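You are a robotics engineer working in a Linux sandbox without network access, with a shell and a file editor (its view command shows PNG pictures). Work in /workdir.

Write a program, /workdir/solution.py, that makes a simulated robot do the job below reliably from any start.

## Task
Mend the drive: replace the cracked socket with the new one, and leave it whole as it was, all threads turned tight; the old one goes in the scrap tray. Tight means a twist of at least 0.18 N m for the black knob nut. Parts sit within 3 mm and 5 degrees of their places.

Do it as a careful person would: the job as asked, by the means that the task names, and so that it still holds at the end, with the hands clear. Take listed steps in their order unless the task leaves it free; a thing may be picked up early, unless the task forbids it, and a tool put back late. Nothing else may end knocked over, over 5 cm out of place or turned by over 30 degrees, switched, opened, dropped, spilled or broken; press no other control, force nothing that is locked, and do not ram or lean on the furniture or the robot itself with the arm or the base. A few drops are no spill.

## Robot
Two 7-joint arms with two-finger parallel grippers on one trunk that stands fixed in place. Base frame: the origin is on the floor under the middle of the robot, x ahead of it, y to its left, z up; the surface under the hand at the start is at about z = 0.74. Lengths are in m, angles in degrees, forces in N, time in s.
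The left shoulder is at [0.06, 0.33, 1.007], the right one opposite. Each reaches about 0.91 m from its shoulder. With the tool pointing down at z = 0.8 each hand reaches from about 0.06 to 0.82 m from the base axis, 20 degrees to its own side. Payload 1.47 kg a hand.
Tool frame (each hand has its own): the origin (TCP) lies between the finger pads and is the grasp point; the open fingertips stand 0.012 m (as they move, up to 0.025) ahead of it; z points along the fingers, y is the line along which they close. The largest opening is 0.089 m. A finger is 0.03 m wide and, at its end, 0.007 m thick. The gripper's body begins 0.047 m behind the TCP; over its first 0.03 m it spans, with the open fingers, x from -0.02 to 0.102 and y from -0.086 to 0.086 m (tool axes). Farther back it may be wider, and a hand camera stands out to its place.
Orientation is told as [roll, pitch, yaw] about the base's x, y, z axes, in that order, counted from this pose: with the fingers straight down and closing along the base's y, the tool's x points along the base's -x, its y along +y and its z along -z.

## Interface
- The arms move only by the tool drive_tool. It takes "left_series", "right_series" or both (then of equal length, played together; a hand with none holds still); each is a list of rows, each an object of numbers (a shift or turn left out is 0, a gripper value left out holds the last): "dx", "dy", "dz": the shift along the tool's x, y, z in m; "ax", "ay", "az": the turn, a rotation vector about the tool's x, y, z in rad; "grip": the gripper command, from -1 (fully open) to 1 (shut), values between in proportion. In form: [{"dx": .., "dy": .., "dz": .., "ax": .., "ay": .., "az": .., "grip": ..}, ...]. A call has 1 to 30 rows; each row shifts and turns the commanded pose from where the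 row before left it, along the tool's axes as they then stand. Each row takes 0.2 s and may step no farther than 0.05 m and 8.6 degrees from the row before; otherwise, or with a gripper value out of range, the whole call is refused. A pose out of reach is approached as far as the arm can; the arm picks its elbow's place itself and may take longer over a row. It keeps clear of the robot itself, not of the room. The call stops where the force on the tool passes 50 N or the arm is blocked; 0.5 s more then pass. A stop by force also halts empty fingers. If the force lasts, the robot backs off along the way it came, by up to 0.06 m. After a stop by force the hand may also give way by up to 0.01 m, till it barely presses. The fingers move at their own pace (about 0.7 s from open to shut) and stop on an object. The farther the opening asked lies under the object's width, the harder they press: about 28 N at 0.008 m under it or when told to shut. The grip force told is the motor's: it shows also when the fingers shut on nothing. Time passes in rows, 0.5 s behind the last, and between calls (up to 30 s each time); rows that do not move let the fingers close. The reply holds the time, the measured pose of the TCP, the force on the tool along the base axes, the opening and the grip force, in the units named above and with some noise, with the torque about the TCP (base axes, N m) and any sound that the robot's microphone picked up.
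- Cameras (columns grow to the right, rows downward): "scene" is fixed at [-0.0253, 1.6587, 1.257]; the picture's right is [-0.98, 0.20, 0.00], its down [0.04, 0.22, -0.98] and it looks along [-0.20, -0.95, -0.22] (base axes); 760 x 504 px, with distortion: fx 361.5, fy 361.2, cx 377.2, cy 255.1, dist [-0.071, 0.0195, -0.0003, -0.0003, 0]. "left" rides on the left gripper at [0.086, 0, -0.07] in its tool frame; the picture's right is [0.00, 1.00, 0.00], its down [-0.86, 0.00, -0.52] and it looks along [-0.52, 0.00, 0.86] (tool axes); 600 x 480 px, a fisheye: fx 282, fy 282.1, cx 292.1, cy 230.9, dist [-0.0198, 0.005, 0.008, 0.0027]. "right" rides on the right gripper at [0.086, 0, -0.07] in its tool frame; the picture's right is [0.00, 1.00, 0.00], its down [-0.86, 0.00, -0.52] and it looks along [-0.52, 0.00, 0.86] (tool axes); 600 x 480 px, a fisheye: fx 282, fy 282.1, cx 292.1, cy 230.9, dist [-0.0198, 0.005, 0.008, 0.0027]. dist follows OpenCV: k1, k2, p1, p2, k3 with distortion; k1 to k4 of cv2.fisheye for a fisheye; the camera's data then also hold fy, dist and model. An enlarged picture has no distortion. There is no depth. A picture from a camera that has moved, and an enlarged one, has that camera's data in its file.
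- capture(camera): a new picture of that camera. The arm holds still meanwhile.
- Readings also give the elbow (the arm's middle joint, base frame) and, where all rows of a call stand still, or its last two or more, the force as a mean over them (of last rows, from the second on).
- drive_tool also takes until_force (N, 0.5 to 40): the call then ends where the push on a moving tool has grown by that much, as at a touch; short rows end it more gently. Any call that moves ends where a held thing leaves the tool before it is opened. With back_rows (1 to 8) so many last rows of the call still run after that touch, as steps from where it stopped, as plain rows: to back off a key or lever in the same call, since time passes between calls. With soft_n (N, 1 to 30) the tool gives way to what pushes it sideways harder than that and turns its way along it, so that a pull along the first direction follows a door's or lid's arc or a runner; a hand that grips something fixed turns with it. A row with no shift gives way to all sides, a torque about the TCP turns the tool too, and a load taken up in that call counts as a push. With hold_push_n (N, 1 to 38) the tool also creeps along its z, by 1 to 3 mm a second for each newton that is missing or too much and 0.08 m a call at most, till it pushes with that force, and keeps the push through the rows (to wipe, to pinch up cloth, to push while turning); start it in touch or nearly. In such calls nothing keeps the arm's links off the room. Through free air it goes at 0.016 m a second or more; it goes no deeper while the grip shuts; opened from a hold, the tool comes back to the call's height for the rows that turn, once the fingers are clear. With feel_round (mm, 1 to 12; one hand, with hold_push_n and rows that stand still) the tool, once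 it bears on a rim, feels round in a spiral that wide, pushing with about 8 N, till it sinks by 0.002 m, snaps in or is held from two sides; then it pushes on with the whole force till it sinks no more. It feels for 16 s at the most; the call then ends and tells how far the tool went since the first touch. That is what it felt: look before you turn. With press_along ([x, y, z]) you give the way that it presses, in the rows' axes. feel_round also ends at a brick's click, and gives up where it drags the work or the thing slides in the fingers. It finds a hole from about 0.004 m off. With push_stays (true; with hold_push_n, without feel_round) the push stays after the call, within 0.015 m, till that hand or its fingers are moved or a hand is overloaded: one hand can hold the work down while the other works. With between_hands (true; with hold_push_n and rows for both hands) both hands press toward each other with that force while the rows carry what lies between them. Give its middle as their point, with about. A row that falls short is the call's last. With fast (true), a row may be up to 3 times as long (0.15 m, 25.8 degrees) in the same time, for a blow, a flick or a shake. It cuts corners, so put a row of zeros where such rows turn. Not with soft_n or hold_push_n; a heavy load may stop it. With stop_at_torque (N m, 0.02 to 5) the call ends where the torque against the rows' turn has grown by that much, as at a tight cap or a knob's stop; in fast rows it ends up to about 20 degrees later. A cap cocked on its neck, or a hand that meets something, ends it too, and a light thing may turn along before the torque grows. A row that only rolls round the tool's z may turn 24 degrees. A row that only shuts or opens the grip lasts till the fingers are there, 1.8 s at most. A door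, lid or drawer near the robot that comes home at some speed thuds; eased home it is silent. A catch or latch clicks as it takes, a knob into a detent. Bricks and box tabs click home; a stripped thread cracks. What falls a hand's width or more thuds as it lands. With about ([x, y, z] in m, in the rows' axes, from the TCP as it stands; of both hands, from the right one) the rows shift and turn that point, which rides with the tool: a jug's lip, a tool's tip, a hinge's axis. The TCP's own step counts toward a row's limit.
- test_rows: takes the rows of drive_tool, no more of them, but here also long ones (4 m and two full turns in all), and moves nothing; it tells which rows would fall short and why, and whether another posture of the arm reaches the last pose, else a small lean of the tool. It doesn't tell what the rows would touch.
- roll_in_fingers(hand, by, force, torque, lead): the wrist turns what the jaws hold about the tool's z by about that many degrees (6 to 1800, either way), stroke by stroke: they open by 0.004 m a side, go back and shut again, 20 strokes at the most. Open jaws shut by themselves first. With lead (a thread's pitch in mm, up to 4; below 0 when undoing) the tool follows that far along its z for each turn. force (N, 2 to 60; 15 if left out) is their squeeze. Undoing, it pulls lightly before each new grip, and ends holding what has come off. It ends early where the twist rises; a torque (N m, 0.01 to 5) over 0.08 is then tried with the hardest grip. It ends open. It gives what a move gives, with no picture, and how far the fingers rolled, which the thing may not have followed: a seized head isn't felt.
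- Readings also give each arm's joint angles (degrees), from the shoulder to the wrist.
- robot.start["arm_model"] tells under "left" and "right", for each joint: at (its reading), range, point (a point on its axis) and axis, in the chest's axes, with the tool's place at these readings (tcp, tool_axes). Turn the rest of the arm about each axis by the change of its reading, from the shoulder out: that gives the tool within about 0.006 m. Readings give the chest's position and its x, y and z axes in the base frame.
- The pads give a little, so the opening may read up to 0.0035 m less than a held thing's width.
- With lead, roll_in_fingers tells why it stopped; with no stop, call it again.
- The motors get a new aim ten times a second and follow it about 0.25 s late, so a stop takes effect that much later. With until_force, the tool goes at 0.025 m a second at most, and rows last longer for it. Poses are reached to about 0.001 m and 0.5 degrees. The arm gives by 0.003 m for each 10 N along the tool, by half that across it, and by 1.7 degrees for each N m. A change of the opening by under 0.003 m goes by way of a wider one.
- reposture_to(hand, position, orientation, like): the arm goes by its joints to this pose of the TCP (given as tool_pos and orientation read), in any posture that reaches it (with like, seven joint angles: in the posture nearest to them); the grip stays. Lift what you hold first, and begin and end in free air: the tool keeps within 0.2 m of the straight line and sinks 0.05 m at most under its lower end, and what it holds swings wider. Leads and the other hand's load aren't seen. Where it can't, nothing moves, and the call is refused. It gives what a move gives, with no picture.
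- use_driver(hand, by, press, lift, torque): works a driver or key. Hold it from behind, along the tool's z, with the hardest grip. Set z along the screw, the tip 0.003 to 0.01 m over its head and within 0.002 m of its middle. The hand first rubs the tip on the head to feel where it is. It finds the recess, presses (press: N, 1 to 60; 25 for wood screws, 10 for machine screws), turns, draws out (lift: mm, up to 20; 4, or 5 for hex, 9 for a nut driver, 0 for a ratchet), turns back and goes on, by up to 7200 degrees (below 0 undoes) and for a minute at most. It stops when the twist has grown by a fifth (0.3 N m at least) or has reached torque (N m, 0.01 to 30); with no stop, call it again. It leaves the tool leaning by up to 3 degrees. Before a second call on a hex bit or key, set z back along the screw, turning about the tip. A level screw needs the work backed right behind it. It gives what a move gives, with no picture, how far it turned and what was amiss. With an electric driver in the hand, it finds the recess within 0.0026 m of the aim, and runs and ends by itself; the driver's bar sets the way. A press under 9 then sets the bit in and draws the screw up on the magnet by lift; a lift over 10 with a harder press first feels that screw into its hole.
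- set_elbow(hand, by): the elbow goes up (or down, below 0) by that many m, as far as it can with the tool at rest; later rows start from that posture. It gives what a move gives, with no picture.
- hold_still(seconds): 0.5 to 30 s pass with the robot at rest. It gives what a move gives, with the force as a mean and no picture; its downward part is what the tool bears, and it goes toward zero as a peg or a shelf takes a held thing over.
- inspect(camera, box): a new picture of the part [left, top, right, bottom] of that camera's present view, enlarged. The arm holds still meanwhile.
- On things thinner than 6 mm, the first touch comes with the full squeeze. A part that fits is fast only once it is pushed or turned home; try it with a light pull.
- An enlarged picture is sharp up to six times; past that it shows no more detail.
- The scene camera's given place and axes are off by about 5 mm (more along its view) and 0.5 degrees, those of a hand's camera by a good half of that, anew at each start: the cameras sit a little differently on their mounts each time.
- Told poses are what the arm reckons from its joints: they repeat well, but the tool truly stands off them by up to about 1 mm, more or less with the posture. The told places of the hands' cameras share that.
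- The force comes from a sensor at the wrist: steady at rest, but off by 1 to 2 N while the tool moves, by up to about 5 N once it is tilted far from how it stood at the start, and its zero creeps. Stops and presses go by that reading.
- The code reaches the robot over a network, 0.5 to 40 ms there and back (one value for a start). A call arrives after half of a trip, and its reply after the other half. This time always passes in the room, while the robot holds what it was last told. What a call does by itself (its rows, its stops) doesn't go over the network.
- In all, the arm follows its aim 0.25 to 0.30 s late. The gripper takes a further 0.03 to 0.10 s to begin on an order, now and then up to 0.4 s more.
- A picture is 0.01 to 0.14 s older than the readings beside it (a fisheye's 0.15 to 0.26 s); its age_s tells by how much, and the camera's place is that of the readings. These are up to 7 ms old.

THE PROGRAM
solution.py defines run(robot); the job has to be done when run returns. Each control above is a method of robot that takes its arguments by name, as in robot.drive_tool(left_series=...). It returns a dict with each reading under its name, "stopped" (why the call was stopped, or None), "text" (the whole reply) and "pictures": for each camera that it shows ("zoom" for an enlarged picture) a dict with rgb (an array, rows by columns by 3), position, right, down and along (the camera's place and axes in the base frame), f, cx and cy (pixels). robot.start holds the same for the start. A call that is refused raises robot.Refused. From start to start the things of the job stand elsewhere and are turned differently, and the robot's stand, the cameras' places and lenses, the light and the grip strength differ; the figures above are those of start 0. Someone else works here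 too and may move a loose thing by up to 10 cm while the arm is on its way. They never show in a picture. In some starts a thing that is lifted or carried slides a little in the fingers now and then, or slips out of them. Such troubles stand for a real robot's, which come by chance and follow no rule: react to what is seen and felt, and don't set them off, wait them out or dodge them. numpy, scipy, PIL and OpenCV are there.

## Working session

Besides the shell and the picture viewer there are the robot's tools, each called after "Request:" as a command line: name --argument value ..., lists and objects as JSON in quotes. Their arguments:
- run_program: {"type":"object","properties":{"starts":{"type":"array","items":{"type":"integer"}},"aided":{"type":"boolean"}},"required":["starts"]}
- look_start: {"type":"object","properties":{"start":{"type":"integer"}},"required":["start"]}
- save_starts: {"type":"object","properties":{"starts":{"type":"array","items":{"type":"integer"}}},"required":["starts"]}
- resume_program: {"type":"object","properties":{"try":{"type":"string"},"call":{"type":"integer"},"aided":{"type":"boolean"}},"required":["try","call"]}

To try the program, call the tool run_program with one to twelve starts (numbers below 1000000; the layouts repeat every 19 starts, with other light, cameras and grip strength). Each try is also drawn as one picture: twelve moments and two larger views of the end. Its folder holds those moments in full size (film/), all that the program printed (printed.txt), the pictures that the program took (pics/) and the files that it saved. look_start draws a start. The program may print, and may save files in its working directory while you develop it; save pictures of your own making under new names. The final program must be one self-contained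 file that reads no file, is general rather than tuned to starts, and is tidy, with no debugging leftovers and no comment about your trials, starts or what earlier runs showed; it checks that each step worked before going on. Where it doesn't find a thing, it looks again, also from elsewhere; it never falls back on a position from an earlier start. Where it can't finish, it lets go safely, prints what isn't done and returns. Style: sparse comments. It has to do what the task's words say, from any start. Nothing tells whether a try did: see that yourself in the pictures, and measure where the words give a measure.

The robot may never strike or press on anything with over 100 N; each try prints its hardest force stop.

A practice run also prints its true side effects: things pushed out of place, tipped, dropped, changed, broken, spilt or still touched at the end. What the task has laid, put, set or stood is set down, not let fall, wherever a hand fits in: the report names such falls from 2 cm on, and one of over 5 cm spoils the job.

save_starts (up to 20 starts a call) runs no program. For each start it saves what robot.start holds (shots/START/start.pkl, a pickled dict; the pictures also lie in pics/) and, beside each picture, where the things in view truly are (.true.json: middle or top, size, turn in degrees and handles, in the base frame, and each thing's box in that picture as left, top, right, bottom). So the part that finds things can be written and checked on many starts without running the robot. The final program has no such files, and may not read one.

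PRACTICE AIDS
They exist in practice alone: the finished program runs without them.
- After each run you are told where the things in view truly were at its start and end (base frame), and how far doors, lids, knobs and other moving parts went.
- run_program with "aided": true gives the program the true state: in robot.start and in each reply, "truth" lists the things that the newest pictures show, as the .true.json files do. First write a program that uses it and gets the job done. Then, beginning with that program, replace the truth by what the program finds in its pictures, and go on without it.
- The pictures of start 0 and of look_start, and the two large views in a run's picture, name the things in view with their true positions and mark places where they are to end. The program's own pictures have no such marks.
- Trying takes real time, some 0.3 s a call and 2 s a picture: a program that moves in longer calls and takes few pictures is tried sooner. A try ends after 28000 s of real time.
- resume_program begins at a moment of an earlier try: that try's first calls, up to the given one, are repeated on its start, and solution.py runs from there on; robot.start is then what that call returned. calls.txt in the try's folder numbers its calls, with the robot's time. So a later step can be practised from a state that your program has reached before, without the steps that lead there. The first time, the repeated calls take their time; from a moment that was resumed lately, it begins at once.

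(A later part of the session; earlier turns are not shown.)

```bash
cd /workdir && wc -l src/* dev/* && cat src/a_head.py src/b_solid.py src/c_parts.py
```

```text
    93 src/a_head.py
   136 src/b_solid.py
    59 src/c_parts.py
   198 src/d_view.py
   105 src/e_find.py
   175 src/f_arm.py
   521 src/g_job.py
     1 dev/build.sh
    10 dev/dg.py
    15 dev/e1.py
    27 dev/e2.py
    21 dev/e3.py
    18 dev/e4.py
    15 dev/e5.py
    19 dev/e6.py
    19 dev/e7.py
    76 dev/hook.py
    13 dev/kin.py
     2 dev/lg.sh
   143 dev/lib0.py
   106 dev/model.py
    10 dev/mont.py
     9 dev/pk.py
    14 dev/r1.py
    10 dev/r2.py
    21 dev/r3.py
    19 dev/t1.py
    20 dev/t2.py
     7 dev/t3.py
    17 dev/t4.py
    19 dev/t5.py
    13 dev/t6.py
    36 dev/t7.py
    16 dev/t8.py
    13 dev/t9.py
    16 dev/tri.py
    56 dev/vis.py
    25 dev/x_nut.py
  2093 total
"""Mend the carriage drive: strip it, swap the cracked socket, and build it up again.

Poses are 4x4 matrices in metres. Shapes are given in millimetres, each part in its own frame.
"""
import time
from collections import namedtuple
from functools import cached_property, lru_cache
from itertools import product

import cv2
import numpy as np
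from scipy.spatial.transform import Rotation

MM = 0.001
UP = np.array([0.0, 0.0, 1.0])
DOWN = np.diag([-1.0, 1.0, -1.0])
BENCH = 0.74


class Trouble(Exception):
    """A step that did not work out."""


def unit(vectors):
    return vectors / (np.linalg.norm(vectors, axis=-1, keepdims=True) + 1e-12)


def ramp(values, zero, one):
    return np.clip((values - zero) / (one - zero), 0, 1)


def turn(axis, degrees):
    axis = np.eye(3)["xyz".index(axis)] if isinstance(axis, str) else np.asarray(axis, float)
    return Rotation.from_rotvec(axis * np.radians(degrees)).as_matrix()


def pose(position=(0, 0, 0), rotation=np.eye(3)):
    T = np.eye(4)
    T[:3, :3], T[:3, 3] = rotation, position
    return T


def flat(x, y, z, yaw=0.0):
    return pose((x, y, z), turn("z", yaw))


def inv(T):
    return pose(-T[:3, :3].T @ T[:3, 3], T[:3, :3].T)


def apply(T, points):
    return np.asarray(points) @ T[:3, :3].T + T[:3, 3]


def shifted(T, shift):
    return pose(T[:3, 3] + shift, T[:3, :3])


def raised(T, height):
    return shifted(T, UP * height)


def nudged(T, twist):
    """T shifted and turned about its own origin, along the axes of its parent frame."""
    return pose(T[:3, 3] + twist[:3], Rotation.from_rotvec(twist[3:]).as_matrix() @ T[:3, :3])


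def twist_between(A, B):
    return np.r_[B[:3, 3] - A[:3, 3], Rotation.from_matrix(B[:3, :3] @ A[:3, :3].T).as_rotvec()]


def apart(A, B):
    """Distance in metres and angle in degrees between two poses."""
    twist = twist_between(A, B)
    return np.linalg.norm(twist[:3]), np.degrees(np.linalg.norm(twist[3:]))


def yaw_of(T):
    return np.degrees(np.arctan2(T[1, 0] - T[0, 1], T[0, 0] + T[1, 1]))


def tilt_of(T):
    return np.degrees(np.arccos(np.clip(T[2, 2], -1, 1)))


def levelled(T):
    return flat(*T[:3, 3], yaw_of(T))


def spread(shift_mm, turn_degrees):
    return np.r_[np.broadcast_to(shift_mm, 3) * MM, np.radians(np.broadcast_to(turn_degrees, 3))]


# ---------------------------------------------------------------- shapes

class Solid:
    """A convex piece spanned by two rings of corners."""

    def __init__(self, low, high, smooth=False, drawn=True):
        low, high = np.asarray(low, float) * MM, np.asarray(high, float) * MM
        self.low, self.high, self.smooth, self.drawn = low, high, smooth, drawn
        self.corners = np.vstack([low, high])
        self.centre = self.corners.mean(0)
        self.radius = np.linalg.norm(self.corners - self.centre, axis=1).max()
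        sides = np.cross(np.roll(high, -1, 0) - low, high - np.roll(low, -1, 0))
        caps = [np.cross(ring - ring.mean(0), np.roll(ring, -1, 0) - ring.mean(0)).sum(0) for ring in (low, high)]
        normals = unit(np.vstack([sides, caps]))
        anchors = np.vstack([low, low[:1], high[:1]])
        self.normals = normals * np.sign(((anchors - self.centre) * normals).sum(1))[:, None]
        self.offsets = (anchors * self.normals).sum(1)

    def moved(self, T):
        return Solid(apply(T, self.low) / MM, apply(T, self.high) / MM, self.smooth, self.drawn)

    def edges(self):
        """Each edge as (start, end, normal on one side, normal on the other, whether it is a crease)."""
        n = len(self.low)
        for i in range(n):
            j = (i + 1) % n
            yield self.low[i], self.low[j], self.normals[i], self.normals[n], True
            yield self.high[i], self.high[j], self.normals[i], self.normals[n + 1], True
            yield self.low[j], self.high[j], self.normals[i], self.normals[j], not self.smooth

    def skin(self):
        """Points along the edges, under a centimetre apart."""
        return np.vstack([np.linspace(a, b, 1 + int(np.linalg.norm(b - a) / 0.008), endpoint=False)
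                          for a, b, *_ in self.edges()] + [self.corners])

    def distance(self, points):
        return (points @ self.normals.T - self.offsets).max(-1)

    def hides(self, points, eye):
        """Which of the points lie behind this solid as seen from the eye."""
        rays, towards = eye - points, eye - self.centre
        near = np.flatnonzero((rays @ towards) ** 2 > (rays ** 2).sum(1) * (towards @ towards - self.radius ** 2))
        room = self.offsets - 0.15 * MM - points[near] @ self.normals.T
        rate = rays[near] @ self.normals.T
        reach = room / np.where(np.abs(rate) < 1e-12, 1e-12, rate)
        enter = np.where(rate <= -1e-12, reach, 0).max(1, initial=0)
        leave = np.where(rate > -1e-12, reach, 1).min(1, initial=1)
        hidden = np.zeros(len(points), bool)
        hidden[near] = enter < leave
        return hidden


def level(outline, z):
    return np.c_[outline, np.full(len(outline), float(z))]


def rectangle(x0, x1, y0, y1):
    return np.array([(x0, y0), (x1, y0), (x1, y1), (x0, y1)], float)


def circle(x, y, radius, sides=32, phase=0.0):
    angles = np.radians(phase) + np.arange(sides) * 2 * np.pi / sides
    return np.c_[x + radius * np.cos(angles), y + radius * np.sin(angles)]


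def prism(outline, z0, z1, **kind):
    return Solid(level(outline, z0), level(outline, z1), **kind)


def box(x0, x1, y0, y1, z0, z1, **kind):
    return prism(rectangle(x0, x1, y0, y1), z0, z1, **kind)


def rod(x, y, radius, z0, z1):
    return prism(circle(x, y, radius, 32 if radius > 6 else 16), z0, z1, smooth=True)


class Shape:
    """Solids, plus outlines marked on their top faces, with sample points along all that shows as an edge."""

    def __init__(self, solids, marks=(), spacing=2.0):
        self.solids, self.marks, self.spacing = solids, marks, spacing
        self.corners = np.vstack([solid.corners for solid in solids])
        self.middle = (self.corners.min(0) + self.corners.max(0)) / 2
        self.radius = np.linalg.norm(self.corners - self.middle, axis=1).max()
        edges = [edge for solid in solids if solid.drawn for edge in solid.edges()]
        edges += [(a * MM, b * MM, UP, UP, True) for ring in marks for a, b in zip(ring, np.roll(ring, -1, 0))]
        if not edges:
            return
        starts, ends, first, second, crease = map(np.array, zip(*edges))
        counts = np.maximum(1, np.round(np.linalg.norm(ends - starts, axis=1) / (spacing * MM))).astype(int)
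        which = np.repeat(np.arange(len(edges)), counts)
        along = np.concatenate([(np.arange(count) + 0.5) / count for count in counts])
        points = starts[which] + (ends - starts)[which] * along[:, None]
        first, second = first[which], second[which]
        keep = (first == second).all(1) | ((self.distance(points + 0.3 * MM * (first - 0.3 * second)) > 0)
                                           & (self.distance(points + 0.3 * MM * (second - 0.3 * first)) > 0))
        self.points, self.first, self.second = points[keep], first[keep], second[keep]
        self.tangents, self.crease = unit(ends - starts)[which][keep], crease[which][keep]

    @cached_property
    def skin(self):
        points = np.vstack([solid.skin() for solid in self.solids])
        return points[np.unique(np.round(points / 0.003), axis=0, return_index=True)[1]]

    def distance(self, points):
        return np.min([solid.distance(points) for solid in self.solids], axis=0)

    def facing(self, eye):
        """Indices of the samples that show as edges from the eye, if nothing is in the way."""
        first = ((eye - self.points) * self.first).sum(1) > 0
        second = ((eye - self.points) * self.second).sum(1) > 0
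        return np.flatnonzero(np.where(self.crease, first | second, first != second))

    def resting(self, rotation):
        """The pose in which the shape, so turned, stands on z = 0."""
        return pose(-UP * (self.corners @ rotation.T)[:, 2].min(), rotation)


def joined(placed):
    """One shape made of several (shape, pose) pairs."""
    solids = [solid.moved(T) for shape, T in placed for solid in shape.solids]
    marks = [apply(T, ring * MM) / MM for shape, T in placed for ring in shape.marks]
    return Shape(solids, marks, 2.5)


def gap(first, first_pose, second, second_pose):
    """Roughly how far apart two shapes are; below zero they overlap."""
    relative = inv(first_pose) @ second_pose
    apart_by = np.linalg.norm(apply(relative, second.middle) - first.middle) - first.radius - second.radius
    if apart_by > 0.02:
        return apart_by
    return min(first.distance(apply(relative, second.skin)).min(),
               second.distance(apply(inv(relative), first.skin)).min())


def frame_shape():
    solids = [box(-126.9, 126.9, -68, 54, 0, 12), box(-6.9, 77.9, -35.7, 35.7, 72.4, 75.8),
              box(43.1, 61.9, -58.1, -38.1, 12, 117), box(44, 62.5, -58.5, -37.5, 117.1, 122, drawn=False),
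              box(29.5, 66.5, -14.5, 14.5, 75.8, 81, drawn=False)]
    marks = [level(rectangle(-92.5, -22.3, -60.2, -44.1), 12), level(circle(-42.2, 0, 29), 20)]
    for side in (1, -1):
        solids += [box(-5, 77.8, side * 32.1, side * 35.7, 12, 72.4),
                   rod(48, side * 25, 6.5, 75.8, 96), rod(48, side * 25, 3, 96, 112.7),
                   prism(circle(side * 105, 0, 9, 6, 90), 12, 117.9), rod(side * 105, 0, 2.95, 117.9, 129.9)]
        marks += [level(circle(x, side * 46.1, 4.4, 12), 12.8) for x in (12.9, 93)]
    return Shape(solids, marks, 2.5)


def socket_shape():
    solids = [box(3.6, 33.4, -10.8, 10.8, 0, 19.5), rod(-25.5, 0, 8, 0, 23.55), box(-20, 3.6, -4.8, 4.8, 0, 11)]
    return Shape(solids, [level(circle(-25.5, 0, 5.7, 24), 23.55)], 1.5)


def keeper_shape():
    return Shape([box(-10.95, 10.95, -33.95, 33.95, 0, 20)], [level(circle(0, y, 3.65, 16), 20) for y in (25, -25)], 1.5)


def motor_shape():
    solids = [rod(0, 0, 24, 0, 79), rod(0, 0, 26.1, 79, 105.05), box(20, 55.6, -9.8, 9.8, 88.5, 104.8),
              box(36.05, 54, -56.9, -9.8, 103, 104.75), box(36.1, 38, -56.85, -39.1, 104.75, 116.75),
              rod(0, 0, 7.25, 112, 113), rod(0, 0, 5.6, 113, 126.25), rod(0, 0, 7.25, 126.25, 127.25),
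              rod(46, 0, 3.5, 73, 88.5), box(-30, -23, -6, 6, 30, 42, drawn=False)]
    return Shape(solids, [level(circle(x, y, 4.15, 12), 106.5) for x, y in ((18, 4), (-15, -9), (-18, 7))])


def spring_shape():
    coil = circle(0, 6.8, 5.75, 12)
    solids = [box(side * 23.55, side * 30.45, -6.8, 6.8, 0, 13.65) for side in (1, -1)]
    solids.append(Solid(np.c_[np.full(12, -23.55), coil], np.c_[np.full(12, 23.55), coil], drawn=False))
    return Shape(solids, spacing=1.0)


def guard_shape():
    solids = [box(-67.9, 67.9, -18.3, 18.3, 0, 28.6)]
    solids += [box(side * 67.9, side * 118, -13.85, 13.85, 1, 5.8) for side in (1, -1)]
    return Shape(solids, [level(circle(x, 0, 3.65, 16), 5.8) for x in (105, -105)], 2.5)


def nut_shape():
    lobe = np.array([(11.5, -3.5), (14.95, -1.5), (14.95, 1.5), (11.5, 3.5)])
    solids = [prism(np.vstack([lobe, -lobe]) @ turn("z", angle)[:2, :2], 7, 20) for angle in (0, 45, 90, 135)]
    solids += [prism(circle(0, 0, 12, 16), 7, 20, drawn=False), prism(circle(0, 0, 7, 12), 0, 7, drawn=False)]
    return Shape(solids, [level(circle(0, 0, 3.35, 16), 20)], 1.2)


def tray_shape():
    low, high = rectangle(-66, 66, -51, 51), rectangle(-70, 70, -55, 55)
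    solids = [prism(low, 0, 4)]
    for side in ([0, 1], [1, 2], [2, 3], [3, 0]):
        rings = [np.vstack([ring[side], (ring - 2.5 * np.sign(ring))[side[::-1]]]) for ring in (low, high)]
        solids.append(Solid(level(rings[0], 0), level(rings[1], 25)))
    return Shape(solids, spacing=4)
```

```bash
cd /workdir && cat src/d_view.py src/e_find.py
```

```text
# ---------------------------------------------------------------- pictures

def tip_reach(width):
    """How far the fingertips stand ahead of the TCP at an opening."""
    return np.sqrt(0.055 ** 2 - ((width - 0.017) / 2) ** 2) - 0.0298


@lru_cache(None)
def hand_shape(opening_mm, with_camera=False):
    half, tip = opening_mm / 2, tip_reach(opening_mm * MM) / MM
    solids = [box(-20, 20, -50, 50, -77, -47, drawn=False), box(-38, 38, -52, 52, -260, -66, drawn=False)]
    if with_camera:
        solids.append(box(20, 108, -35, 35, -120, -47, drawn=False))
    for side in (1, -1):
        def ring(inner, outer, z, x=15.5):
            return level(rectangle(-x, x, side * inner, side * outer), z)
        solids += [Solid(ring(half, half + 7.5, tip), ring(half, half + 7.5, tip - 16), drawn=False),
                   Solid(ring(half, half + 12, tip - 15), ring(half, half + 12, tip - 33), drawn=False),
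                   Solid(ring(half, half + 22, tip - 30, 19), ring(half, half + 26, tip - 45, 19), drawn=False),
                   Solid(ring(half, half + 26, tip - 45, 19), ring(12, 52 + half * 0.75, -62, 20), drawn=False)]
    return Shape(solids)


def sample(image, pixels):
    pixels = np.asarray(pixels, np.float32)
    count = pixels.size // 2
    padded = np.zeros((count // 1024 * 1024 + 1024, 2), np.float32)
    padded[:count] = pixels.reshape(-1, 2)
    values = cv2.remap(image, padded.reshape(-1, 1024, 2), None, cv2.INTER_LINEAR, borderMode=cv2.BORDER_REPLICATE)
    return values.reshape(-1, *image.shape[2:])[:count].reshape(*pixels.shape[:-1], *image.shape[2:])


class View:
    """One picture from a hand camera, with the tool's pose and opening at that moment."""

    def __init__(self, picture, tool, width, mount):
        self.picture, self.tool, self.mount = picture, tool, mount
        self.hand = hand_shape(round(width / MM))
        axes = np.array([picture["right"], picture["down"], picture["along"]]).T
        self.told = inv(tool) @ pose(picture["position"], Rotation.from_matrix(axes).as_matrix())
        self.rgb = np.asarray(picture["rgb"], np.float32)
        self.tone = cv2.GaussianBlur(np.sqrt(self.rgb + 6) * 16, (0, 0), 0.8)

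    @property
    def camera(self):
        return self.tool @ nudged(self.told, self.mount)

    def pixels(self, seen):
        """Pixels of points given in the camera's own axes."""
        p = self.picture
        if p.get("model") == "fisheye":
            off = np.hypot(seen[..., 0], seen[..., 1]) + 1e-12
            angle = np.arctan2(off, seen[..., 2])
            bent = angle * np.polyval([*p["dist"][::-1], 1], np.minimum(angle, 1.4) ** 2)
            plane = seen[..., :2] * (bent / off)[..., None]
        else:
            plane = seen[..., :2] / np.maximum(seen[..., 2:], 1e-4)
        return plane * [p["f"], p.get("fy", p["f"])] + [p["cx"], p["cy"]]

    def project(self, points):
        return self.pixels(apply(inv(self.camera), points))

    def scale(self, points):
        """Pixels to the millimetre at these points."""
        return self.picture["f"] * MM / np.linalg.norm(points - self.camera[:3, 3], axis=-1).mean()

    def covers(self, pixels, margin=3):
        p, (height, width) = self.picture, self.rgb.shape[:2]
        inside = ((pixels >= margin) & (pixels < np.array([width, height]) - margin - 1)).all(-1)
        if p.get("model") == "fisheye":
            inside &= np.linalg.norm(pixels - [p["cx"], p["cy"]], axis=-1) < 1.04 * p["f"]
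        return inside

    def shows(self, points, bodies=()):
        """Which of the points are in the picture, with neither the hand nor one of the bodies in the way."""
        index, eye = np.flatnonzero(self.covers(self.project(points))), self.camera[:3, 3]
        for shape, T in [(self.hand, self.tool)] + [(body.shape, body.world(self.tool)) for body in bodies]:
            local, local_eye = apply(inv(T), points[index]), apply(inv(T), eye)
            index = index[~np.any([solid.hides(local, local_eye) for solid in shape.solids], axis=0)]
        return np.isin(np.arange(len(points)), index)

    def outline(self, body, bodies):
        """The body's visible edge samples, in its own frame: points and tangents."""
        T, shape = body.world(self.tool), body.shape
        index = shape.facing(apply(inv(T), self.camera[:3, 3]))
        index = index[self.shows(apply(T, shape.points[index]), bodies)]
        return shape.points[index], shape.tangents[index]

    def strokes(self, points, tangents):
        """Pixels of edge samples, their directions there, and their weights: foreshortened edges count less."""
        pixels = self.project(points)
        along = self.project(points + tangents * 0.1 * MM) - pixels
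        return pixels, unit(along), np.minimum(1, np.linalg.norm(along, axis=-1) * 10 / self.scale(points))

    def edges_near(self, pixels, along, reach):
        """For each pixel, the offsets across its direction of the strongest edges there (inf for none)."""
        steps = np.arange(-reach - 2, reach + 2.01, 0.5)
        line = pixels[:, None] + across(along)[:, None] * steps[:, None]
        strips = [sample(self.tone, line + along[:, None] * shift) for shift in (-2, 0, 2)]
        slope = sum(strip[:, 2:] - strip[:, :-2] for strip in strips) / 3
        strength = np.linalg.norm(slope, axis=2)
        sideways = np.linalg.norm(strips[2] - strips[0], axis=2)[:, 1:-1] / 4
        before, here, after = strength[:, :-2], strength[:, 1:-1], strength[:, 2:]
        peak = (here > before) & (here >= after) & (here > 3.0) & (sideways[:, 1:-1] < 0.4 * here)
        peak &= here > 0.3 * cv2.dilate(here, np.ones((1, 13)))
        offsets = steps[2:-2] + 0.25 * (before - after) / np.minimum(before - 2 * here + after, -1e-6)
        best = np.argsort(np.where(peak, -here, 0), axis=1)[:, :4]
        return np.where(np.take_along_axis(peak, best, 1), np.take_along_axis(offsets, best, 1), np.inf)

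    @cached_property
    def grain(self):
        """Where edges run and which way, as a vector at twice their angle."""
        dx, dy = (cv2.Sobel(self.tone, cv2.CV_32F, 1 - k, k) / 8 for k in (0, 1))
        xx, yy, xy = (dx * dx).sum(2), (dy * dy).sum(2), (dx * dy).sum(2)
        return np.dstack([yy - xx, -2 * xy]) / (xx + yy + 60)[..., None]

    @cached_property
    def tints(self):
        """How much each pixel looks like each kind of thing, judged against the green bench."""
        red, green, blue = np.log(cv2.GaussianBlur(self.rgb, (0, 0), 1.0) + 4).transpose(2, 0, 1)
        hues = np.dstack([green - (red + blue) / 2, red - blue, (red + green + blue) / 3])
        plain = hues[(np.abs(hues[..., 1]) < 0.4) & (hues[..., 2] > 3.8)]
        bench = np.median(plain[plain[:, 0] > np.percentile(plain[:, 0], 93) - 0.07], 0)
        greener, warmer, brighter = (hues - bench).transpose(2, 0, 1).astype(np.float32)
        off = np.hypot(np.maximum(-greener / 0.09, greener / 0.2), warmer / 0.3)
        other = np.maximum(ramp(off, 0.75, 1.15), ramp(brighter, -1.0, -1.4))
        reddish = ramp(greener, -0.22, -0.32) * ramp(warmer, 0.2, 0.4)
        orange = ramp(warmer, 0.6, 0.9) * ramp(greener, -0.4, -0.3)
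        return {"other": other, "red": reddish, "orange": orange, "dull": other * (1 - np.maximum(reddish, orange)),
                "dark": ramp(brighter, -0.4, -0.8) * other, "blue": ramp(warmer, -0.4, -0.7)}


def across(along):
    return np.stack([-along[..., 1], along[..., 0]], -1)


class Body:
    """A shape at a pose T, in the base frame or, while it is held, in the tool frame."""

    def __init__(self, shape, T, tint="dull", fold=1):
        self.shape, self.T, self.tint, self.fold = shape, T, tint, fold
        self.held, self.match = False, 0.0

    def world(self, tool):
        return tool @ self.T if self.held else self.T


def fit(views, doubts, others=(), reaches=(4.0, 2.0, 1.0), calibrate=False):
    """Move bodies, and if asked the camera's mount, until their edges lie on those in the pictures.

    doubts tells for each body how far it may be off. Each reach is the search distance of one round,
    in millimetres. Afterwards a body's match tells what share of its visible edges was found.
    """
    free, mount = list(doubts), views[0].mount
    bodies = free + [body for body in others if body not in doubts]
    stiffness = np.concatenate([*doubts.values(), spread(4, 0.5) * (1 if calibrate else 1e-4)]) ** -2.0
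    priors, first_mount = [body.T for body in free], mount.copy()
    for reach in reaches:
        groups = []
        for view, (k, body) in product(views, enumerate(free)):
            points, tangents = view.outline(body, bodies)
            if len(points) >= 5:
                T = body.world(view.tool)
                pixels, along, weights = view.strokes(apply(T, points), tangents @ T[:3, :3].T)
                scale, normals = view.scale(apply(T, points)), across(along)
                span = max(2.0, reach * scale)
                found = view.edges_near(pixels, along, np.ceil(span)) + (pixels * normals).sum(1)[:, None]
                groups.append((view, k, points, normals, weights, found, span, scale))
        for width in (1.6, 1.1, 0.8, 0.65, 0.55, 0.55):
            errors = np.concatenate([*map(twist_between, priors, [body.T for body in free]), mount - first_mount])
            H, g = np.diag(stiffness), -errors * stiffness
            tally = np.zeros((len(free), 2))
            for view, k, points, normals, weights, found, span, scale in groups:
                body, camera, axes = free[k], view.camera, view.tool[:3, :3]
                T = body.world(view.tool)
                world = apply(T, points)
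                seen = apply(inv(camera), world)
                pixels = view.pixels(seen)
                misses = np.clip(found - (pixels * normals).sum(1)[:, None], -1e3, 1e3)
                miss = misses[np.arange(len(misses)), np.abs(misses).argmin(1)]
                tally[k] += weights @ (np.abs(miss) < max(1.0, 0.45 * scale)), weights.sum()
                trust = weights * np.maximum(0, 1 - (miss / max(1.5, width * span)) ** 2) ** 2 / max(3, 2 * scale) ** 2
                slope = np.stack([((view.pixels(seen + step) - pixels) * normals).sum(1) / 1e-6
                                  for step in np.eye(3) * 1e-6], 1) @ camera[:3, :3].T
                J = np.zeros((len(miss), len(stiffness)))
                J[:, 6 * k:6 * k + 6] = np.hstack([part @ axes if body.held else part
                                                   for part in (slope, np.cross(world - T[:3, 3], slope))])
                J[:, -6:] = -np.hstack([slope @ axes, np.cross(world - camera[:3, 3], slope) @ axes])
                H += J.T @ (J * trust[:, None])
                g += J.T @ (miss * trust)
            step = np.linalg.solve(H, g)
            for k, body in enumerate(free):
                body.T = nudged(body.T, step[6 * k:6 * k + 6])
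                body.match = tally[k, 0] / max(tally[k, 1], 25)
            if calibrate:
                mount += step[-6:]


# ---------------------------------------------------------------- finding things

def twists(*ranges):
    """A grid of twists. Each range is (axis 0 to 5, half its width, step), in millimetres or degrees."""
    steps = [np.arange(-round(half / step), round(half / step) + 1) * step for _, half, step in ranges]
    grid = np.zeros((np.prod([len(values) for values in steps]), 6))
    grid[:, [axis for axis, *_ in ranges]] = list(product(*steps))
    return grid * spread(1, 1)


def sweep(views, body, others, grid, blur):
    """Move the body by that twist of the grid which lays its outline best on the edges in the pictures."""
    turned = Rotation.from_rotvec(grid[:, 3:]).as_matrix() @ body.T[:3, :3]
    scores = np.zeros(len(grid))
    for view in views:
        points, tangents = view.outline(body, [body, *others])
        if len(points) < 5:
            continue
        some = slice(None, None, 1 + len(points) // 200)
        parent = view.tool if body.held else np.eye(4)
        places = apply(parent, points[some] @ turned.transpose(0, 2, 1) + (body.T[:3, 3] + grid[:, :3])[:, None])
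        pixels, along, weights = view.strokes(places, tangents[some] @ (parent[:3, :3] @ turned).transpose(0, 2, 1))
        grain = sample(cv2.GaussianBlur(view.grain, (0, 0), max(0.5, blur * view.scale(places))), pixels)
        x, y = along[..., 0], along[..., 1]
        scores += (weights * (grain[..., 0] * (x * x - y * y) + grain[..., 1] * 2 * x * y)).sum(1) * some.step
    body.T = nudged(body.T, grid[np.argmax(scores - 1e-6 * np.linalg.norm(grid, axis=1))])


def layer(views, tint, xs, ys, z, bodies=()):
    """How much each cell of a level grid has the tint in every view that shows it; nan if none does."""
    cells = np.stack([*np.meshgrid(xs, ys, indexing="ij"), np.full((len(xs), len(ys)), z)], -1).reshape(-1, 3)
    values = np.full(len(cells), np.nan, np.float32)
    for view in views:
        shown = view.shows(cells, bodies)
        values[shown] = np.fmin(values[shown], sample(view.tints[tint], view.project(cells[shown])))
    return values.reshape(len(xs), len(ys))


def top_and_rim(shape, T, cell):
    """Points on the upper faces of a shape at pose T, and points on the ground just round it."""
    steps = np.arange(-shape.radius - 0.02, shape.radius + 0.02, cell)
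    xy = np.stack(np.meshgrid(steps, steps), -1).reshape(-1, 2) + apply(T, shape.middle)[:2]
    tops, drawn = np.full(len(xy), -1.0), np.zeros(len(xy), bool)
    for solid in (solid.moved(T) for solid in shape.solids):
        rising = solid.normals[:, 2] > 0.01
        z = ((solid.offsets - xy @ solid.normals[:, :2].T)[:, rising] / solid.normals[rising, 2]).min(1)
        higher = (solid.distance(np.c_[xy, z]) < 1e-6) & (z > tops)
        tops[higher], drawn[higher] = z[higher], solid.drawn
    away = cv2.distanceTransform((tops < 0).astype(np.uint8).reshape(len(steps), -1), cv2.DIST_L2, 3).ravel() * cell
    top, rim = np.c_[xy, tops][drawn], level(xy[(away > 0.008) & (away < 0.019)], 0)
    shuffle = np.random.default_rng(0).permutation
    return shuffle(top)[:60], shuffle(rim)[:40]


def likely_poses(views, body, others, centre, radius, rests, floor, count):
    """The poses near centre at which the body's colour fills its outline and stops there, best first."""
    cell = float(np.clip(body.shape.radius / 16, 0.002, 0.006))
    pad, half = int((1.5 * body.shape.radius + 0.03) / cell), int(radius / cell)
    steps = np.arange(-half - pad, half + pad + 1) * cell

    @lru_cache(None)
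    def tinted(height):
        return np.nan_to_num(layer(views, body.tint, centre[0] + steps, centre[1] + steps, floor + height, others), nan=0.3)

    def mean_under(points):
        corners = np.round(points[:, :2] / cell).astype(int) + pad
        return sum(tinted(round(z / 0.008) * 0.008)[i:i + 2 * half + 1, j:j + 2 * half + 1]
                   for (i, j), z in zip(corners, points[:, 2])) / len(points)

    peaks = []
    for rest in rests:
        T = body.shape.resting(rest)
        top, rim = top_and_rim(body.shape, T, cell)
        for yaw in np.arange(0, 360 / (body.fold if rest[2, 2] > 0.9 else 1), 7.5):
            scores = mean_under(top @ turn("z", yaw).T) - 0.6 * mean_under(rim @ turn("z", yaw).T)
            for i, j in zip(*np.nonzero((scores > 0.25) & (scores >= cv2.dilate(scores, np.ones((9, 9)))))):
                place = flat(centre[0] + (i - half) * cell, centre[1] + (j - half) * cell, floor, yaw)
                peaks.append((float(scores[i, j]), place @ T))
    chosen = []
    for score, T in sorted(peaks, key=lambda peak: -peak[0])[:600]:
        if len(chosen) < count and all(
                distance > 0.5 * body.shape.radius or angle > 20 for distance, angle in (apart(T, U) for _, U in chosen)):
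            chosen.append((score, T))
    return chosen


def find(views, body, others, centre, radius, rests=(np.eye(3),), floor=BENCH, least=0.5, count=8):
    """Search for a body lying near centre. Moves it there and tells if it was found."""
    size = body.shape.radius / MM
    step = max(1.5, size / 45)
    grid = twists((0, 4 * step, step), (1, 4 * step, step), (5, 9, float(np.degrees(step / size))))
    before, results = body.T, []
    for colour, T in likely_poses(views, body, others, centre, radius, rests, floor, count):
        body.T = T
        sweep(views, body, others, grid, step / 2)
        fit(views, {body: spread((5, 5, 1.5), (0.3, 0.3, 8))}, others, (2 * step, step, 1.0))
        if body.match >= least:
            results.append((body.match + 0.5 * colour, body.match, body.T))
    if not results:
        body.T, body.match = before, 0.0
        return False
    _, body.match, body.T = max(results, key=lambda result: result[0])
    return True
```

```bash
cd /workdir && cat src/f_arm.py
```

```text
# ---------------------------------------------------------------- arms

ARM_LENGTH, WRIST_BACK, WRIST_ASIDE = 0.649, 0.247, 0.076
FULL_OPENING = 0.089
TRAVEL_HEIGHT = BENCH + 0.24
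STILL = {}


def row(T):
    """The row that moves the tool by T, told in its own frame."""
    values = np.round(twist_between(np.eye(4), T), 7)
    return {key: float(value) for key, value in zip(("dx", "dy", "dz", "ax", "ay", "az"), values) if value}


def grip_row(opening):
    return {"grip": float(np.clip(1 - 2 * opening / FULL_OPENING, -1, 1))}


def rows_through(start, waypoints, pace):
    rows = []
    for end in waypoints:
        distance, angle = apart(start, end)
        count = max(1, int(np.ceil(max(distance / pace, angle / min(8.4, 600 * pace)))))
        poses = [nudged(start, twist_between(start, end) * k / count) for k in range(count + 1)]
        rows += [row(inv(a) @ b) for a, b in zip(poses, poses[1:])]
        start = end
    return rows


class Arm:
    def __init__(self, robot, side, readings):
        self.robot, self.side, self.readings = robot, side, readings
        self.sign = 1 if side == "left" else -1
        chest = pose(readings["chest position"], np.array(readings["chest axes"]).T)
        self.shoulder = apply(chest, robot.start["arm_model"][side]["point"][1])
        self.mount, self.calibrated = np.zeros(6), False
        self.load = self.hold = None

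    def read(self, name):
        return np.array(self.readings[f"{self.side}_{name}"], float)

    @property
    def pose(self):
        return pose(self.read("tool_pos"), Rotation.from_euler("xyz", self.read("orientation"), degrees=True).as_matrix() @ DOWN)

    @property
    def width(self):
        return float(self.read("grip_width"))

    def heard(self, sound):
        return any("heard" in line and sound in line for line in self.readings["text"].splitlines())

    # Reach

    def slack(self, T):
        """How much farther the arm could stretch with the tool at T."""
        inward = self.shoulder - (T[:3, 3] - WRIST_BACK * T[:3, 2])
        aside = unit(inward - (inward @ T[:3, 2]) * T[:3, 2])
        return ARM_LENGTH - np.linalg.norm(inward - WRIST_ASIDE * aside)

    def bearing(self, T):
        x, y, _ = T[:3, 3] - WRIST_BACK * T[:3, 2] - self.shoulder
        return np.degrees(np.arctan2(y, x))

    def roll(self, T):
        """The last joint's turn from the middle of its range, anticlockwise from above."""
        return (yaw_of(T[:3, :3] @ DOWN) - self.bearing(T)) % 360 - 180

    def reaches(self, T):
        return 0.012 <= self.slack(T) <= 0.42 and abs(self.roll(T)) <= 160

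    def within_reach(self, T):
        inward = unit((self.shoulder - T[:3, 3]) * [1, 1, 0])
        for _ in range(200):
            if self.slack(T) >= 0.01:
                break
            T = shifted(T, 0.002 * inward)
        return T

    def way_up(self, T, height):
        """Poses from T up to a height, drawn in toward the shoulder where the reach ends."""
        rise = max(0.0, height - T[2, 3])
        return [self.within_reach(raised(T, z)) for z in np.linspace(0, rise, 2 + int(rise / 0.044))[1:]]

    def upright(self, position, roll):
        T = pose(position, DOWN)
        return pose(position, turn("z", roll + 180 + self.bearing(T)) @ DOWN)

    # Moving

    def drive(self, rows, **options):
        """Play the rows. Tells whether they ran to their end, without a stop by force or torque."""
        for first in range(0, len(rows), 30):
            self.readings.update(self.robot.drive_tool(**{f"{self.side}_series": rows[first:first + 30]}, **options))
            text, stopped = self.readings["text"], self.readings["stopped"]
            if "out of reach" in text:
                raise Trouble(f"the {self.side} hand fell short of its aim")
            if stopped and (not options or "left the tool" in text):
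                raise Trouble(f"the {self.side} hand was stopped: {stopped}")
            if stopped:
                return False
        return True

    def move(self, *waypoints, pace=0.045):
        self.drive(rows_through(self.pose, waypoints, pace) + [STILL])

    def feel(self, *waypoints, force=5.0, pace=0.005):
        """Move slowly and stop at a touch. Tells whether the way was free."""
        return self.drive(rows_through(self.pose, waypoints, pace) + [STILL], until_force=force)

    def settle(self, T):
        distance, angle = apart(self.pose, T)
        if distance > 0.9 * MM or angle > 0.8:
            self.move(T, pace=0.005)

    def grip(self, opening):
        self.drive([grip_row(opening)])

    def travel(self, target):
        """Go to the target over the top of everything on the bench."""
        height = TRAVEL_HEIGHT
        if self.load:
            hanging = apply(target @ self.load.T, self.load.shape.corners)[:, 2].min() - target[2, 3]
            height = max(height - 0.03, BENCH + 0.17 - hanging)
        down = [target] + self.way_up(target, height)
        distance, angle = apart(self.pose, target)
        if distance < 0.03 and angle < 25 and abs(self.roll(self.pose) - self.roll(target)) < 30:
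            return self.move(target, pace=0.02)
        up = self.way_up(self.pose, height)
        if self.load:
            start, end = up[-1], down[-1]
            swing = self.roll(end) + self.bearing(end) - self.roll(start) - self.bearing(start)
            middle = pose((start[:3, 3] + end[:3, 3]) / 2, turn("z", swing / 2) @ start[:3, :3])
            return self.move(*up, self.within_reach(middle), *down[::-1], pace=0.04)
        if self.pose[2, 3] < height - 0.01:
            self.move(*up)
        self.reposture(down[-1])
        self.move(*down[::-1])

    def reposture(self, T):
        """Go to T by the joints, with the elbow up in the plane of the arm."""
        like = [-self.sign * self.bearing(T), 15, 0, 115, 0, 75, self.sign * self.roll(T)]
        angles = Rotation.from_matrix(T[:3, :3] @ DOWN).as_euler("xyz", degrees=True)
        self.readings.update(self.robot.reposture_to(hand=self.side, position=T[:3, 3].tolist(),
                                                     orientation=angles.tolist(), like=[float(a) for a in like]))
        if apart(self.pose, T)[0] > 0.02:
            raise Trouble(f"the {self.side} hand did not get to its aim")

    def rest(self):
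        place = self.upright(self.shoulder + [0.22, self.sign * 0.16, 0.09], 0)
        if apart(self.pose, place)[0] > 0.03:
            self.travel(place)

    # Looking

    def first_view(self):
        self.wide = View(self.robot.start["pictures"][self.side], self.pose, self.width, self.mount)
        return self.wide

    def look(self, points=None):
        """A new picture: the whole view, or an enlarged one of these points."""
        time.sleep(0.25)
        if points is None:
            picture = self.robot.capture(camera=self.side)["pictures"][self.side]
        else:
            pixels = self.wide.project(apply(self.wide.tool @ inv(self.pose), points))
            size = np.array(self.wide.rgb.shape[1::-1])
            low, high = np.clip(pixels.min(0), 0, size), np.clip(pixels.max(0), 0, size)
            half = np.clip((high - low).max() / 2 + 15, 60, 190)
            centre = np.clip((low + high) / 2, half, size - half)
            corners = [int(value) for value in (*(centre - half), *(centre + half))]
            picture = self.robot.inspect(camera=self.side, box=corners)["pictures"]["zoom"]
        return View(picture, self.pose, self.width, self.mount)
```

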